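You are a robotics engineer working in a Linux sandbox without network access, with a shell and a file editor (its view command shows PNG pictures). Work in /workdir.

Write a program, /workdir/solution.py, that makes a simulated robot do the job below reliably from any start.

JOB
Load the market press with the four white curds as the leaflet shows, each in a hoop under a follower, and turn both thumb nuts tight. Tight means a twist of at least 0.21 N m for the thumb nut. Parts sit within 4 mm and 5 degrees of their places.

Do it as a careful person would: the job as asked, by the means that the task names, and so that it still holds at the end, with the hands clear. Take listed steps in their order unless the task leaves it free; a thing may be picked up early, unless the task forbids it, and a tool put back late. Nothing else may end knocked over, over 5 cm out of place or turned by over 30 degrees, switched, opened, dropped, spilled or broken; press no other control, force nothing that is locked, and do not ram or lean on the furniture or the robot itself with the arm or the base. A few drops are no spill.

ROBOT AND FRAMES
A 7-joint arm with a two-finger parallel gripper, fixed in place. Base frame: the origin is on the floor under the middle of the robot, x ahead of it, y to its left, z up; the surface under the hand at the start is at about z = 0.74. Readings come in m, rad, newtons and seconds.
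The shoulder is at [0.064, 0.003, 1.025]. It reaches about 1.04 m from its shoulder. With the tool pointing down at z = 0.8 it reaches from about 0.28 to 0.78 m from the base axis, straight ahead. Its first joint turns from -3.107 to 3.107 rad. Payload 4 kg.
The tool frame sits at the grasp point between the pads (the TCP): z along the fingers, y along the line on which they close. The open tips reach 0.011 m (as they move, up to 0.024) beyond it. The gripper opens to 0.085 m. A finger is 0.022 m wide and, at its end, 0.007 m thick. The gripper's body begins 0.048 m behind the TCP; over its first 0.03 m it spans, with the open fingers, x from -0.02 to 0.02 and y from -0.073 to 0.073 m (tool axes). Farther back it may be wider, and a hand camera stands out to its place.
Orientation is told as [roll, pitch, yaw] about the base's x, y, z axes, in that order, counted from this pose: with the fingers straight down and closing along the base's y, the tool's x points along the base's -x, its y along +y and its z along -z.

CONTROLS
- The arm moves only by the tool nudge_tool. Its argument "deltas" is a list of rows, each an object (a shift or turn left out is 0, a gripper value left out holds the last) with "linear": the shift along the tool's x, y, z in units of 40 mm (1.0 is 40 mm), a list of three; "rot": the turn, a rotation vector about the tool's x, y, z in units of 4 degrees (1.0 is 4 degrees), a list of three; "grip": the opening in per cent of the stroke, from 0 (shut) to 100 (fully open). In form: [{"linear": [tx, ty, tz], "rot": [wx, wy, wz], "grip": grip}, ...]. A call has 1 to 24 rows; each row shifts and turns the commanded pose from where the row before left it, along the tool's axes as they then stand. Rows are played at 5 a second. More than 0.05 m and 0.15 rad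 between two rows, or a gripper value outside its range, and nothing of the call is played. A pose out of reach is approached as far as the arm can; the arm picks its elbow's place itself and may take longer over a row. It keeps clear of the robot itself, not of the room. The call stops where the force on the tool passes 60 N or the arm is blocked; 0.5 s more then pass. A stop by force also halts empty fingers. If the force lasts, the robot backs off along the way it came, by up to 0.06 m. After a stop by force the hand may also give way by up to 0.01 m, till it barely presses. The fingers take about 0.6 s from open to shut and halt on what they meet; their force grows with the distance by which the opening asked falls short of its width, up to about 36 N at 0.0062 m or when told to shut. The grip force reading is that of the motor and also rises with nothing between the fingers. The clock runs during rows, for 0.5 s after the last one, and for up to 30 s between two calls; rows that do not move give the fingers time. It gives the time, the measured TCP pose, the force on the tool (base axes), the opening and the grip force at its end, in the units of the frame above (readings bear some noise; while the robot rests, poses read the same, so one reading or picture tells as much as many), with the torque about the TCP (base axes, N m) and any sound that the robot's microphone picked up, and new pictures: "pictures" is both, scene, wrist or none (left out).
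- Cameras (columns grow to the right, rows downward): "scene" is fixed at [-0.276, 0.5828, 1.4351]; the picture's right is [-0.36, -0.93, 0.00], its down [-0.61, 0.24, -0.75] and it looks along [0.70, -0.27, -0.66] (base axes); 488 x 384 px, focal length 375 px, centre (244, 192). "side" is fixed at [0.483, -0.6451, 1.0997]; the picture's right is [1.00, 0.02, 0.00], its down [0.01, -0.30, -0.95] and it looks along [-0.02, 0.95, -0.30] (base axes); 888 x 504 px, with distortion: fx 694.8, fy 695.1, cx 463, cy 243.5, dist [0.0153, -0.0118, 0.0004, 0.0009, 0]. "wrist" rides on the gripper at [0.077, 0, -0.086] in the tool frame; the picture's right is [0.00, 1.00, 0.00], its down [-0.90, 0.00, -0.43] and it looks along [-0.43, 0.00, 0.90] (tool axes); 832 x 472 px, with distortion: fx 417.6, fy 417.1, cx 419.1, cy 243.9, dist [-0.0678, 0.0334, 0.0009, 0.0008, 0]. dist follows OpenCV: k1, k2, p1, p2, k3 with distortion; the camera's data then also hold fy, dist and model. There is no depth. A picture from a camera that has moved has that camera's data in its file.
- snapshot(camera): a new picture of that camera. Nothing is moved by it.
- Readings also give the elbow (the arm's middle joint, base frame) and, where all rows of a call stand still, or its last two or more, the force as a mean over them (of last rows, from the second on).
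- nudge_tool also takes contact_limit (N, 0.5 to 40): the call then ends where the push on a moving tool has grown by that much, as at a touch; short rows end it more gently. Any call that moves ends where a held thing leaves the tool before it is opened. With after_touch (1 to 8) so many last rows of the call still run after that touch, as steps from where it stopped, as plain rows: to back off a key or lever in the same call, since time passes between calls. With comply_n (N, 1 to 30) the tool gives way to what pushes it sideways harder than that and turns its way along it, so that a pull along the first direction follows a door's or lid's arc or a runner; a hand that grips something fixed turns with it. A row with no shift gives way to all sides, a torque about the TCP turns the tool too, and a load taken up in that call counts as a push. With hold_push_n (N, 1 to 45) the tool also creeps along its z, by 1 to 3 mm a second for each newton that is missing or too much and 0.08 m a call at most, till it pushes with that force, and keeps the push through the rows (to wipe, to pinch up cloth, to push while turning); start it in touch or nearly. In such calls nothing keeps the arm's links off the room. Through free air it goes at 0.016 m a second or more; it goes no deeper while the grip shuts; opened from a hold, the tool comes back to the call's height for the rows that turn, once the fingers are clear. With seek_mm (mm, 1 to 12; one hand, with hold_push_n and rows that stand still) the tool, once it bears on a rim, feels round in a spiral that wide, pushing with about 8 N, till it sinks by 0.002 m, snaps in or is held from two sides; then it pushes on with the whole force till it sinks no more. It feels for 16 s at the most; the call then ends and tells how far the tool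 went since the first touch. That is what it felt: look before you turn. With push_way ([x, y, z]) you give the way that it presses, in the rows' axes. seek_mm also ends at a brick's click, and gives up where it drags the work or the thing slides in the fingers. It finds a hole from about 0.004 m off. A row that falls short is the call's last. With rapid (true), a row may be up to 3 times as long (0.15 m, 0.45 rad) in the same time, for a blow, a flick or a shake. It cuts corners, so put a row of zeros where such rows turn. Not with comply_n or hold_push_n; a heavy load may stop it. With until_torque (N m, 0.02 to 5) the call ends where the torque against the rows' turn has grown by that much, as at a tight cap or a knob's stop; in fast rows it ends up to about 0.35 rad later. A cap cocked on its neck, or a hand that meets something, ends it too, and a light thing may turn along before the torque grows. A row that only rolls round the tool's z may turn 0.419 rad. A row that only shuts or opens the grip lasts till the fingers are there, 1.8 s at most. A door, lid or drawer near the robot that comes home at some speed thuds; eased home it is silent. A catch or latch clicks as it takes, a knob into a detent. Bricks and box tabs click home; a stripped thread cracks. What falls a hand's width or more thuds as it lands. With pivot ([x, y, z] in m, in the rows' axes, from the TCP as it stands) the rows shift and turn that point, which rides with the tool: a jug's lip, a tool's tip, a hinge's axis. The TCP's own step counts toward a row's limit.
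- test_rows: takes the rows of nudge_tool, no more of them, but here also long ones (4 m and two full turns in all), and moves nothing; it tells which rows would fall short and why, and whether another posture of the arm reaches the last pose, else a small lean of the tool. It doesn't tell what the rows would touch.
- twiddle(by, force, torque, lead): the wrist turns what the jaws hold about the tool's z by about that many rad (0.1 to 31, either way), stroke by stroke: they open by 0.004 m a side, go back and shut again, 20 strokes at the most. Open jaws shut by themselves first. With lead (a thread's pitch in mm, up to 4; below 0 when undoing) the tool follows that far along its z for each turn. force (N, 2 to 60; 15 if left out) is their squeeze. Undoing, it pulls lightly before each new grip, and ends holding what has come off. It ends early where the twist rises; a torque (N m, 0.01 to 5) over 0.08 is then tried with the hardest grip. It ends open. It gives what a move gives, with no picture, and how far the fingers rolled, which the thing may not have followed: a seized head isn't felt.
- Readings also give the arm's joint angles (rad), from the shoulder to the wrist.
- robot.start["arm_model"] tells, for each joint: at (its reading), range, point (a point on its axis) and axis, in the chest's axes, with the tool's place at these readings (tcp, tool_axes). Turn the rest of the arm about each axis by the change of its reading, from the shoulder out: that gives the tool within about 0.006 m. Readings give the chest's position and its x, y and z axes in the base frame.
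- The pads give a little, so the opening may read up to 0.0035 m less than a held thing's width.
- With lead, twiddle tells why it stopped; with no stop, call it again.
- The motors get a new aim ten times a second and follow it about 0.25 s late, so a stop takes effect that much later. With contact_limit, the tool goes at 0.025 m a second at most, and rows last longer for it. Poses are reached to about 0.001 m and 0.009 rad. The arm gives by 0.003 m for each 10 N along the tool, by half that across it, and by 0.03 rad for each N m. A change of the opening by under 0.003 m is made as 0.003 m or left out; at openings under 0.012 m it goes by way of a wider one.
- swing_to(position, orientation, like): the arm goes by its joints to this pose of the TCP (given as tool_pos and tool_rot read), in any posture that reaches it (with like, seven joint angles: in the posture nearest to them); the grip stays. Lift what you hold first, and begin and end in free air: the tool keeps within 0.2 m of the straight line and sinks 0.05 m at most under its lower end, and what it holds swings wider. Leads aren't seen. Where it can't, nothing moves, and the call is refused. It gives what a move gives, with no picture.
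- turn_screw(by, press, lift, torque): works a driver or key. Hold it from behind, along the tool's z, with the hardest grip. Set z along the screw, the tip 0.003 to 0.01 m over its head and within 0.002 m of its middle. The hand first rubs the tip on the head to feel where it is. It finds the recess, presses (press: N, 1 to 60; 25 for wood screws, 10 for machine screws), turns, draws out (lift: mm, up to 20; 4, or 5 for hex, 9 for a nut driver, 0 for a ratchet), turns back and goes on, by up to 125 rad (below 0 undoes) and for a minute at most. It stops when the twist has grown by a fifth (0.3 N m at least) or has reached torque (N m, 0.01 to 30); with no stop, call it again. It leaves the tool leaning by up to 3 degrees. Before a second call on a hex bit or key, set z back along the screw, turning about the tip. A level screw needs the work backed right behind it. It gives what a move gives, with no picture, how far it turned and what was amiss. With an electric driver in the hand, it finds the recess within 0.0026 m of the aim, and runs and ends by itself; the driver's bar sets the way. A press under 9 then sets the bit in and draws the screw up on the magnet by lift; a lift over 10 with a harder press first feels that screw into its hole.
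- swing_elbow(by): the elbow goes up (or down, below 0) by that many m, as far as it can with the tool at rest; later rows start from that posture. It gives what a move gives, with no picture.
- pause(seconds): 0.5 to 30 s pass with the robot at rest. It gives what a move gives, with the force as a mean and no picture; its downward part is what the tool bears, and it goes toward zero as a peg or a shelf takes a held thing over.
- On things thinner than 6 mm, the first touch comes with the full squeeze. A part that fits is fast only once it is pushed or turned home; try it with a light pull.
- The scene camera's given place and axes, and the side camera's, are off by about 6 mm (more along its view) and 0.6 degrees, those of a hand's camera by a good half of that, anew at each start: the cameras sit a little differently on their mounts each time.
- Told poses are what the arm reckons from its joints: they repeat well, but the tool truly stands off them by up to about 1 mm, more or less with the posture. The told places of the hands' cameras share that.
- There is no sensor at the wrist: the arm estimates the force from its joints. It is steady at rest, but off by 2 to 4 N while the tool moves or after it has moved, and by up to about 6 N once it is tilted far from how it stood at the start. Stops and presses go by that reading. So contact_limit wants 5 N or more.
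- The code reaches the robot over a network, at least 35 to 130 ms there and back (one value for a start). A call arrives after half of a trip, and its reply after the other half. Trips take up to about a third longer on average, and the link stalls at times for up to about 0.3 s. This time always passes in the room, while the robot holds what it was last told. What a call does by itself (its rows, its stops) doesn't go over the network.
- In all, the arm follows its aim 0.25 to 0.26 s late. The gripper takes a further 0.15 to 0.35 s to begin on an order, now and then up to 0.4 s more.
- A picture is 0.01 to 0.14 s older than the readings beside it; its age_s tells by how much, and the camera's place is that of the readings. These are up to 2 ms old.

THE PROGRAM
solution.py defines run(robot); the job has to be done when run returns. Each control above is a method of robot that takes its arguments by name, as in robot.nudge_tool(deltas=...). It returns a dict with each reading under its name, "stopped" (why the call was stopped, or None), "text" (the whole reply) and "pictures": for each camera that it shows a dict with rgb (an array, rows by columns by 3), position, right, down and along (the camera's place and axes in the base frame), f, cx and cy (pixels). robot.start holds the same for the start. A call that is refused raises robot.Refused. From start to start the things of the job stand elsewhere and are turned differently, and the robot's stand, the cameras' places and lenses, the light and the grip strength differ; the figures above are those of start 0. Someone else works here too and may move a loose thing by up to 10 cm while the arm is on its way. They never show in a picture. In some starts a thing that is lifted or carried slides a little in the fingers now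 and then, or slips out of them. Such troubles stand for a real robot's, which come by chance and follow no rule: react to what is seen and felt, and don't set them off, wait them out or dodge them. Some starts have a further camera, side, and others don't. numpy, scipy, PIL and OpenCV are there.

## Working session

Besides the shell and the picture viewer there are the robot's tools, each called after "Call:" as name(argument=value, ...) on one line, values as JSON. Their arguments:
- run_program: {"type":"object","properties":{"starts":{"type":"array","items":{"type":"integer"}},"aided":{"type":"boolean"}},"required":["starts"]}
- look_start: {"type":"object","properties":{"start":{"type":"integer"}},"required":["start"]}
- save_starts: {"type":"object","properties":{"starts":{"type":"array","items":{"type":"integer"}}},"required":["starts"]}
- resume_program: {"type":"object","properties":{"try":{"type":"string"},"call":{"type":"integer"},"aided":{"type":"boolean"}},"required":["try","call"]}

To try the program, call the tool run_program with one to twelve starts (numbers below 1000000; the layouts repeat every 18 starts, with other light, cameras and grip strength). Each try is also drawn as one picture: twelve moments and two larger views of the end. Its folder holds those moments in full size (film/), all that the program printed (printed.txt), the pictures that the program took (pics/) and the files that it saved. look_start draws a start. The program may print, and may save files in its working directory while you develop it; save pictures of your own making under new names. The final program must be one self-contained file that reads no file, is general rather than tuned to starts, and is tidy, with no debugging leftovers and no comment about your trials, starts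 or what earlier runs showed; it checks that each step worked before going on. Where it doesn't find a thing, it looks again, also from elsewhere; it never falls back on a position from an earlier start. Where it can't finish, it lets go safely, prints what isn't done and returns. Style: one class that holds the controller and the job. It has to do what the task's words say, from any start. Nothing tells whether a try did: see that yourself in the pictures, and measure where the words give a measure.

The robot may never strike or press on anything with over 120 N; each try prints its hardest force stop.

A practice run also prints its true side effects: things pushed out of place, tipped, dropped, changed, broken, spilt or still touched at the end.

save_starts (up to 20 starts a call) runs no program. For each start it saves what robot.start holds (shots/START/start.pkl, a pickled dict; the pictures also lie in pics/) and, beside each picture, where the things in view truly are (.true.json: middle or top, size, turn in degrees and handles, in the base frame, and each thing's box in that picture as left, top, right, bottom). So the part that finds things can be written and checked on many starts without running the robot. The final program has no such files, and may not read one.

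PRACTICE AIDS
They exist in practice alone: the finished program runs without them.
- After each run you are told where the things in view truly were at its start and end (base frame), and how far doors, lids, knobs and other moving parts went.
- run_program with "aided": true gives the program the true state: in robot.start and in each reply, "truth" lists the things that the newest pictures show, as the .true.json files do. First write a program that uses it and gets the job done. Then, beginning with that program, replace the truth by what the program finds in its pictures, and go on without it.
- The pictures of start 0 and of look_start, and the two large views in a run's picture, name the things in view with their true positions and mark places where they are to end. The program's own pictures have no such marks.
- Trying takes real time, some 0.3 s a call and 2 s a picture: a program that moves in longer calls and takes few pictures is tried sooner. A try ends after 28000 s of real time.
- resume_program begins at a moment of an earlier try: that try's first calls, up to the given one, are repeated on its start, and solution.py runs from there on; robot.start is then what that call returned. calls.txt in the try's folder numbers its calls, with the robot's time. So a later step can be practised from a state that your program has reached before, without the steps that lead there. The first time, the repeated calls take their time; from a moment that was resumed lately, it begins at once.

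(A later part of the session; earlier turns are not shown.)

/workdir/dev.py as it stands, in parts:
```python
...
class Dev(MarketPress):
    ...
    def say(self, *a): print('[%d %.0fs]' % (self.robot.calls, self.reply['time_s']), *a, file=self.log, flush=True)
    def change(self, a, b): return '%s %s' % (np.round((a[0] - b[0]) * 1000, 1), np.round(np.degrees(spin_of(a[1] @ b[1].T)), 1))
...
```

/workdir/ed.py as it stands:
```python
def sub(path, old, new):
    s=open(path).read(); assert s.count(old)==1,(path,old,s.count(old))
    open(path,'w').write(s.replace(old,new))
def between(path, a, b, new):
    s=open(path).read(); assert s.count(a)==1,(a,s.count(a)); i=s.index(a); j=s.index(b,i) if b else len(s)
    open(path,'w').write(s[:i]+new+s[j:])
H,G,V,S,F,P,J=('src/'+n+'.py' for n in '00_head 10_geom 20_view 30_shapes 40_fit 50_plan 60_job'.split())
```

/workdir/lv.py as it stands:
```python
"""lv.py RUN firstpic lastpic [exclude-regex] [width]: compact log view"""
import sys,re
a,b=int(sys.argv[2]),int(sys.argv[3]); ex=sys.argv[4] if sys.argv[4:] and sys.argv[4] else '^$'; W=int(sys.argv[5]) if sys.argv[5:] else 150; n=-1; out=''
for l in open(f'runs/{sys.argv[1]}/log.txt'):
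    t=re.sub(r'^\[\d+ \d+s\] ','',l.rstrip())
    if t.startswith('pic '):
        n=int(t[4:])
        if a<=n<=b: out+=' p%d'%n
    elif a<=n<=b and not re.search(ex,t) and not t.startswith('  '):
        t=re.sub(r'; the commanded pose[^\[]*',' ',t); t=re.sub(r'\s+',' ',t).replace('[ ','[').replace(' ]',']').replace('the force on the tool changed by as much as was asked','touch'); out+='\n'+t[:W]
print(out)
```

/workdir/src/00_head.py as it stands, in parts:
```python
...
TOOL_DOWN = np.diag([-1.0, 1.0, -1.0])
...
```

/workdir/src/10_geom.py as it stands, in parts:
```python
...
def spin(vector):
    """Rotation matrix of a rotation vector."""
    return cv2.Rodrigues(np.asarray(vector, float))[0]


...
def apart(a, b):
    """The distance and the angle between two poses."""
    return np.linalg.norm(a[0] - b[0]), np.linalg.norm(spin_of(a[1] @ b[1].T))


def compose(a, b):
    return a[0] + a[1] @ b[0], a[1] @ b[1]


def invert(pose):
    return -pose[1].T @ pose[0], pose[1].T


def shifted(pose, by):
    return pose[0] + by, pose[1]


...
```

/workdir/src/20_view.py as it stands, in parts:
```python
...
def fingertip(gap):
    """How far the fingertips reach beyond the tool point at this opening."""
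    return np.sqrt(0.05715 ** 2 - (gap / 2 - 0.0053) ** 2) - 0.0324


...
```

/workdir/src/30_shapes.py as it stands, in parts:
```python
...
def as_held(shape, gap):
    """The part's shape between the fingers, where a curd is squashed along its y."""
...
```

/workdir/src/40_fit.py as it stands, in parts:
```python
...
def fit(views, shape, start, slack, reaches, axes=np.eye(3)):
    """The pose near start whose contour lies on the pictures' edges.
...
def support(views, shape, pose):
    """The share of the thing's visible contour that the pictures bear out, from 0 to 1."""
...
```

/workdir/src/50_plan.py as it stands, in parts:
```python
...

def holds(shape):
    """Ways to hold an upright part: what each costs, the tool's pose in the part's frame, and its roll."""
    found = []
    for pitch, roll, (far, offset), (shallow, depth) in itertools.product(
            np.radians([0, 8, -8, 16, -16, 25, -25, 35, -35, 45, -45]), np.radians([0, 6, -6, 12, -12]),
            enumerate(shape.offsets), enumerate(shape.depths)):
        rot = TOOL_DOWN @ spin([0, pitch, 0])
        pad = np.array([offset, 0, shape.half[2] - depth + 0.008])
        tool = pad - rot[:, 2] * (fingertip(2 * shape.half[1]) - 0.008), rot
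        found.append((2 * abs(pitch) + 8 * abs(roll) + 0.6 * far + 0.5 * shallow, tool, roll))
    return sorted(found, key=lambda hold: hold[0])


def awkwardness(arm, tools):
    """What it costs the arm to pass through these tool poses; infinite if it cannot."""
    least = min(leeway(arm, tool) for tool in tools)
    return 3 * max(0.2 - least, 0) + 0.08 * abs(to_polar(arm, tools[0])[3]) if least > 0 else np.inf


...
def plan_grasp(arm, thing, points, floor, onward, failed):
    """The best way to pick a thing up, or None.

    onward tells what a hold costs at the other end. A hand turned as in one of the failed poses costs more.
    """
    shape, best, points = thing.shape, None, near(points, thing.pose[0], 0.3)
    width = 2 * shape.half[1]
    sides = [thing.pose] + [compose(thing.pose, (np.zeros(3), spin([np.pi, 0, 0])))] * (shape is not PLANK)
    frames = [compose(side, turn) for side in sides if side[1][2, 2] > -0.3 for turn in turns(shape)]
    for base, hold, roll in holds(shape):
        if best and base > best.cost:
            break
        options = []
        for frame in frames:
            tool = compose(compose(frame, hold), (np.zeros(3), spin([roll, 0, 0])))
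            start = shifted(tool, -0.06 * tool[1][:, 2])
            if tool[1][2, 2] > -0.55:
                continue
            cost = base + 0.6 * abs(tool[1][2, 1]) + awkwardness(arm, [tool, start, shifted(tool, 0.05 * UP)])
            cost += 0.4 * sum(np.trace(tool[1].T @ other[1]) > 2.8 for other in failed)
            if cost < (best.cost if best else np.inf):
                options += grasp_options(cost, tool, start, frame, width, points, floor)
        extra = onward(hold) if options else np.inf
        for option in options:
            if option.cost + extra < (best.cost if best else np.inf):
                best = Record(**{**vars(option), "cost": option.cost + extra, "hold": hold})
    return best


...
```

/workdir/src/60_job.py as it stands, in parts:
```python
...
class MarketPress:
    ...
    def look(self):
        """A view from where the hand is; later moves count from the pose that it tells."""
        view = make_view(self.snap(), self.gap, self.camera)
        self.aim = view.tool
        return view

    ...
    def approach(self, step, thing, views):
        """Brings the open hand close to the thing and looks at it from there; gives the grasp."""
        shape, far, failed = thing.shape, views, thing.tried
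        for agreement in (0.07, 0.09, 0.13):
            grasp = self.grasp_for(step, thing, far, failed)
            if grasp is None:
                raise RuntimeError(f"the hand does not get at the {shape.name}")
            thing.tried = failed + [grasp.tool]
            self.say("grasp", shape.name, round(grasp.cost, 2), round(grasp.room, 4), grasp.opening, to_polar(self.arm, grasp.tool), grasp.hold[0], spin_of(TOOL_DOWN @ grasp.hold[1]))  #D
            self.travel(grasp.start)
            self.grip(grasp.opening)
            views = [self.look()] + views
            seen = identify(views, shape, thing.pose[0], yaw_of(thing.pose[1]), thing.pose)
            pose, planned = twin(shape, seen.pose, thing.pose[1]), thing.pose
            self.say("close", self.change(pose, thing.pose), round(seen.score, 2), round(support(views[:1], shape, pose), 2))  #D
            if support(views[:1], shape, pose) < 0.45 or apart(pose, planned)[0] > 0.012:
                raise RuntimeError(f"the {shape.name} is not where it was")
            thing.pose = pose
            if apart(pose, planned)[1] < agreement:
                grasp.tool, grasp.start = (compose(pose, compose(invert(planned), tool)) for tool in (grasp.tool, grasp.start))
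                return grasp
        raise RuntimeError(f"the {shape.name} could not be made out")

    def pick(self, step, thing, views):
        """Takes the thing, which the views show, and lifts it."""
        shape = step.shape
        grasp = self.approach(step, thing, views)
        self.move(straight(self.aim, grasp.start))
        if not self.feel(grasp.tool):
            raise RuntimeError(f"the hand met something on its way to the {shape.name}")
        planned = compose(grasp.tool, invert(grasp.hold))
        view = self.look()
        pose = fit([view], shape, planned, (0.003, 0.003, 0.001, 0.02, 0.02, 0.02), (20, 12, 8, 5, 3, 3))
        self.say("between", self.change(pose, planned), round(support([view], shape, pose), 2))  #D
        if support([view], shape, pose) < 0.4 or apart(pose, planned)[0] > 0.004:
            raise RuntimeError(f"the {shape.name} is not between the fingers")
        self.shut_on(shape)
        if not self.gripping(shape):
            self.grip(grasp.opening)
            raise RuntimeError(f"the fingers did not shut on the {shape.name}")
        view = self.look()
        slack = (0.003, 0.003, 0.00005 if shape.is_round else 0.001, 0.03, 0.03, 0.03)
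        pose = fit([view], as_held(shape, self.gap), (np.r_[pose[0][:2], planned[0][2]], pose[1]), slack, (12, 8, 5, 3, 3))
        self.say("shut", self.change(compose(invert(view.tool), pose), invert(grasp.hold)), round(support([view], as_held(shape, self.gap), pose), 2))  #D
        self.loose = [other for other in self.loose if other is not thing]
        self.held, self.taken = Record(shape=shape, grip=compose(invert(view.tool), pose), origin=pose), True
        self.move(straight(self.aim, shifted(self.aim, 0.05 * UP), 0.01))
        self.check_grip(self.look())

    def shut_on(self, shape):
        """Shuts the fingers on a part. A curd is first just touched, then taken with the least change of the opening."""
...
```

View /workdir/v/a.png

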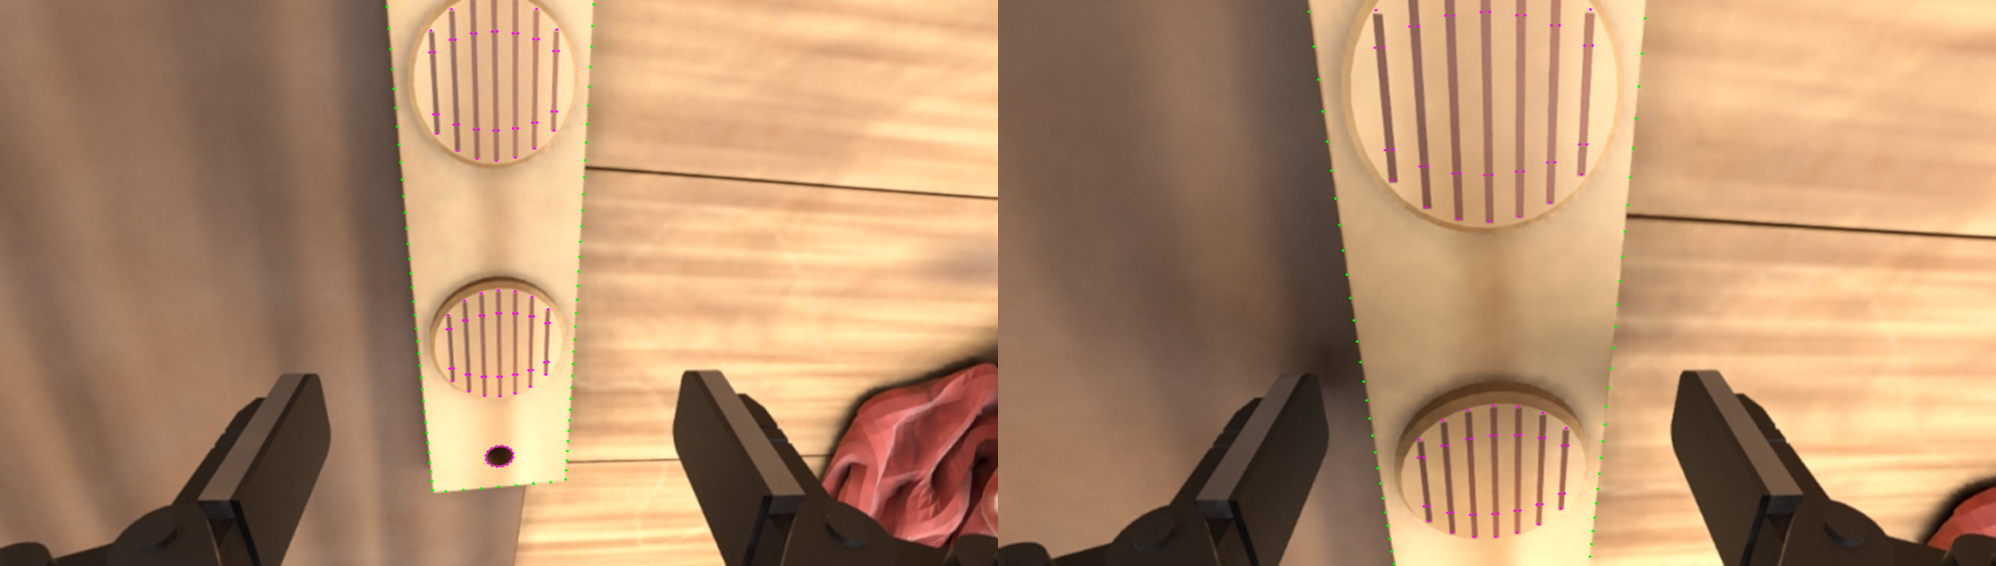

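```bash
cd /workdir && grep -n "\.frame\|frame" src/*.py | grep -v '"""' | cut -c1-160; python3 - <<'E'
from ed import *
between(P,'def holds(shape):','def awkwardness','''def holds(shape):
    """Ways to hold an upright part: what each costs, and the tool's pose in the part's frame with the fingers shut
    and with the fingers open. An open hand may be rolled a little, for the part comes round as the fingers shut.
    """
    found = []
    for pitch, roll, (far, offset), (shallow, depth) in itertools.product(
            np.radians([0, 8, -8, 16, -16, 25, -25, 35, -35, 45, -45]), np.radians([0, 6, -6, 12, -12]),
            enumerate(shape.offsets), enumerate(shape.depths)):
        pad, rot = np.array([offset, 0, shape.half[2] - depth + 0.008]), TOOL_DOWN @ spin([0, pitch, 0])
        shut, rolled = ((pad - turn[:, 2] * (fingertip(2 * shape.half[1]) - 0.008), turn)
                        for turn in (rot, rot @ spin([roll, 0, 0])))
        scant = max(0.005 - depth + shape.half[1] * abs(roll), 0)
        found.append((2 * abs(pitch) + 8 * abs(roll) + 0.6 * far + 0.5 * shallow + 1000 * scant, shut, rolled))
    return sorted(found, key=lambda hold: hold[0])


''')
sub(P,'for base, hold, roll in holds(shape):','for base, hold, rolled in holds(shape):')
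sub(P,'tool = compose(compose(frame, hold), (np.zeros(3), spin([roll, 0, 0])))','tool = compose(frame, rolled)')
sub(J,'''                grasp.tool, grasp.start = (compose(pose, compose(invert(planned), tool)) for tool in (grasp.tool, grasp.start))
''','''                change = compose(pose, invert(planned))
                grasp.tool, grasp.start, grasp.frame = (compose(change, old)
                                                        for old in (grasp.tool, grasp.start, grasp.frame))
''')
between(J,'''        planned = compose(grasp.tool, invert(grasp.hold))
''','''        self.shut_on(shape)''','''        view = self.look()
        pose = fit([view], shape, grasp.frame, (0.003, 0.003, 0.001, 0.02, 0.02, 0.02), (20, 12, 8, 5, 3, 3))
        self.say("between", self.change(pose, grasp.frame), round(support([view], shape, pose), 2))  #D
        if support([view], shape, pose) < 0.4 or apart(pose, grasp.frame)[0] > 0.004:
            raise RuntimeError(f"the {shape.name} is not between the fingers")
''')
sub(J,'''        view = self.look()
        slack = (0.003, 0.003, 0.00005 if shape.is_round else 0.001, 0.03, 0.03, 0.03)
        pose = fit([view], as_held(shape, self.gap), (np.r_[pose[0][:2], planned[0][2]], pose[1]), slack, (12, 8, 5, 3, 3))
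''','''        view = self.look()
        planned = shifted(compose(grasp.tool, invert(grasp.hold)), (pose[0] - grasp.frame[0]) * (1, 1, 0))
        slack = (0.003, 0.003, 0.00005 if shape.is_round else 0.001, 0.03, 0.03, 0.03)
        pose = fit([view], as_held(shape, self.gap), planned, slack, (12, 8, 5, 3, 3))
''')
E
cat t_job.py | head -30; python3 lv.py 023_start38 0 90 "grip|in hand|seen|error|close|between|shut|settled" 130
```

```text
src/30_shapes.py:155:    Each step tells where the part's middle goes in the stand's frame, which earlier step's part
src/50_plan.py:126:    frames = [compose(side, turn) for side in sides if side[1][2, 2] > -0.3 for turn in turns(shape)]
src/50_plan.py:131:        for frame in frames:
src/50_plan.py:132:            tool = compose(compose(frame, hold), (np.zeros(3), spin([roll, 0, 0])))
src/50_plan.py:139:                options += grasp_options(cost, tool, start, frame, width, points, floor)
src/50_plan.py:147:def grasp_options(cost, tool, start, frame, width, points, floor):
src/50_plan.py:159:                                  frame=frame, opening=width + spare, room=room))
"""offline job built from a saved picture's state"""
from tv import *
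exec(''.join(l.replace('  #F','') for l in open('src/60_job.py') if not l.rstrip().endswith('#D') or 'self.say("stray"' in l))
def job_at(run,n,over=False):
    v=pic(run,n); j=MarketPress.__new__(MarketPress); s=int(run.split('start')[1])%18
    j.arm=measure_arm(pickle.load(open(f'shots/{s}/start.pkl','rb'))); j.steps=leaflet_steps(); j.catches=0
    j.built,j.loose,j.stand,j.leaflet,j.held,j.camera,j.aim,j.gap=v.built,v.loose,v.stand,v.leaflet,v.held,v.camera,v.tool,v.gap
    for t in j.loose: t.tried=[]
    j.say=lambda *a: print(*a); j.change=lambda a,b:'%s %s'%(np.round((a[0]-b[0])*1000,1),np.round(np.degrees(spin_of(a[1]@b[1].T)),1))
    if over: j.overview=[pic(run,k,v.camera) for k in range(8)]
    return j
 p0 p1 p2 p3 p4 p5 p6 p7
stand [2.9 -0.8 0.4] [-0. 0. -1.] 0.88
==== step 0 real 171 p8 p9
grasp plank 0.57 0.0083 0.07100000000000001 [-0.755 0.494 0.772 0.779 0. 0.] [0.023 0. 0.016] [0. 0. 0.] p10 p11 p12 p13
release 0.13 0.0165 0.0007 [-0.001 0.412 0.773 -0.456 -0. -0.007] p14 p15
stand [-0.3 0.3 -0.5] [0. 0. 0.] 0.89 p16
stand [0. 0. -0.] [0. 0. 0.] 0.89 p17
stand [-0. -0. 0.] [0. -0. 0.] 0.89
lowered True [1.4 -1.6 -0.6] [0. 0. -0.2] [-0.2, -0.2, 1.1] p18
miss [1.565 -0.794 -0.843] p19 p20
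placed [0. 0.4 -0.5] [0.3 -0.1 -0.5] 0.92
==== step 1 real 419 p21 p22
grasp hoop 0.53 0.0219 0.08000000000000002 [0.692 0.557 0.798 -0.004 0.001 0.14] [-0.002 0. 0.021] [0. -0.14 0.] p23 p24 p25 p26
release 0.2 0.0172 0.0007 [-0.056 0.47 0.812 1.873 -0.147 -0.048] p27 p28
guide [0.1 -0.2 -0.] [0. 0. -0.3] 0.74 p29
guide [0.3 -0.4 -0.] [-0. 0. 0.] 0.77 p30
guide [0.1 -0.1 0.] [-0. 0. -0.1] 0.8
lowered True [0.2 -0.7 -0.3] [0.1 0.2 0.4] [1.9, 0.2, 0.2] p31
miss [-0.415 -0.313 -0.13] p32 p33
placed [-0.2 -0.5 -0.6] [0.2 -0.1 -0.1] 0.66
==== step 2 real 627 p34 p35
grasp hoop 0.36 0.031 0.08000000000000002 [0.474 0.569 0.798 0.049 -0.007 0.139] [-0.002 0. 0.021] [0. -0.14 0.] p36 p37 p38 p39
release 0.1 0.0179 0.0007 [0.015 0.397 0.812 -1.166 0.139 0.063] p40 p41
guide [-0.7 0.7 -0.] [-0. -0. -0.1] 0.79 p42
guide [0.1 0.2 0.1] [-0. -0. -0.1] 0.77 p43
guide [-0. -0. 0.] [-0. -0. 0.] 0.79
lowered True [0.2 -1.3 0.4] [0.1 -0.2 0.] [-0.8, 1.4, 2.0] p44
miss [0.114 -0.049 0.334] p45 p46
placed [0.5 0.2 -0.5] [-0.4 -0.5 0.] 0.62
==== step 3 real 805 p47 p48
grasp curd 0.37 0.0349 0.07 [-0.569 0.489 0.79 0.041 0.006 -0.139] [0.002 0. 0.021] [0. 0.14 0.] p49 p50 p51 p52
release 0.08 0.017 0.0348 [-0.065 0.469 0.844 0.309 0.043 -0.136] p53 p54
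guide [-1. 1.2 -0.] [-0. -0. -0.] 0.74 p55
guide [-0.2 -0.4 -0.] [-0. -0. -0.] 0.71 p56
guide [-0. 0. -0.] [-0. -0. 0.] 0.69
lowered True [-0.6 -1.4 0.] [0.1 0.2 0.4] [1.0, 0.8, 1.1] p57
miss [-0.297 -0.367 0.883] p58 p59
placed [-0.6 -0.7 1.3] [-0.2 1.2 -0.] 1.0
==== step 4 real 1001 p60 p61
grasp curd 0.4 0.0322 0.07 [-0.616 0.421 0.79 0.086 -0.012 0.139] [-0.002 0. 0.021] [0. -0.14 0.] p62 p63 p64
halt stopped in row 1: the held thing left the tool [0.3 -0.9 -43.8] [-0. 0. -0.] [-0.2, 1.6, 0.6] 0.0396
MISHAP the curd slipped in the fingers p65
release 0.09 0.0181 0.0361 [0.019 0.396 0.844 -1.168 0.126 0.055] p66 p67
guide [0. -0.7 -0.] [-0. 0. 0.] 0.71 p68
guide [-0.3 0.6 -0.] [-0. -0. -0.] 0.68 p69
guide [-0.1 0.2 -0.] [-0. -0. 0.] 0.66
lowered True [0.1 -0.6 -0.2] [-0.1 0.3 -0.2] [2.0, 0.5, 0.9] p70
miss [-0.436 0.543 -0.558] p71 p72
placed [0.5 3.4 -0.5] [3.7 0.8 -0.] 0.84
==== step 5 real 1186 p73 p74
grasp follower 0.31 0.0186 0.07100000000000001 [0.344 0.492 0.787 0.008 0.001 -0.14] [0.002 0. 0.022] [0. 0.14 0.] p75 p76 p77 p78
release 0.05 0.0176 0.0007 [-0.063 0.468 0.844 0.306 0.045 -0.132] p79 p80
guide [-0. 0.1 -0.] [-0. 0. -0.] 0.71 p81
guide [-0.2 -0. -0.] [-0. -0. -0.] 0.68 p82
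guide [0.1 -0.1 -0.] [-0. -0. 0.] 0.68
lowered True [0.7 -0.7 0.1] [0.4 0.3 0.] [0.3, -0.6, 1.7] p83
miss [0.827 0.111 0.71] p84 p85
placed [0.6 0.6 -0.4] [0.5 0.1 -0.] 0.67
==== step 6 real 1358 p86 p87
grasp follower 0.44 0.0137 0.07100000000000001 [0.525 0.378 0.787 0.347 -0.048 0.131] [-0.002 0. 0.022] [0. -0.14 0.] p88 p89 p90
```

```bash
cd /workdir && ls && wc -l src/*
```

```text
base.py
build.py
build_keep.py
cal0.py
chk.py
cl.py
cl2.py
crop.py
dev.py
e_curd.py
e_grip.py
e_hunt.py
e_hunt2.py
e_mix.py
e_nut.py
e_nut2.py
e_nut3.py
e_rep.py
ed.py
gather.py
hs.py
hs2.py
hunt.npy
lg.py
lv.py
meas.py
mem.log
pics
runs
sh2.py
shots
show.py
solution.py
src
src_bak_0700
src_bak_0850
src_bak_1100
start0
t_a.py
t_ang.py
t_ba.py
t_ba2.py
t_bare.py
t_c2.py
t_cal.py
t_cr.py
t_cu.py
t_cu2.py
t_dent.py
t_dz.py
t_dz2.py
t_fit.py
t_fl.py
t_fs.py
t_gd.py
t_gd2.py
t_geom.py
t_id.py
t_ih.py
t_job.py
t_nut.py
t_pl.py
t_plan.py
t_re.py
t_scan.py
t_st.py
t_st2.py
t_st3.py
t_sy.py
t_tr.py
t_v.py
truth.py
tv.py
v
vis.py
   23 src/00_head.py
  127 src/10_geom.py
  171 src/20_view.py
  173 src/30_shapes.py
  319 src/40_fit.py
  165 src/50_plan.py
  630 src/60_job.py
 1608 total
```

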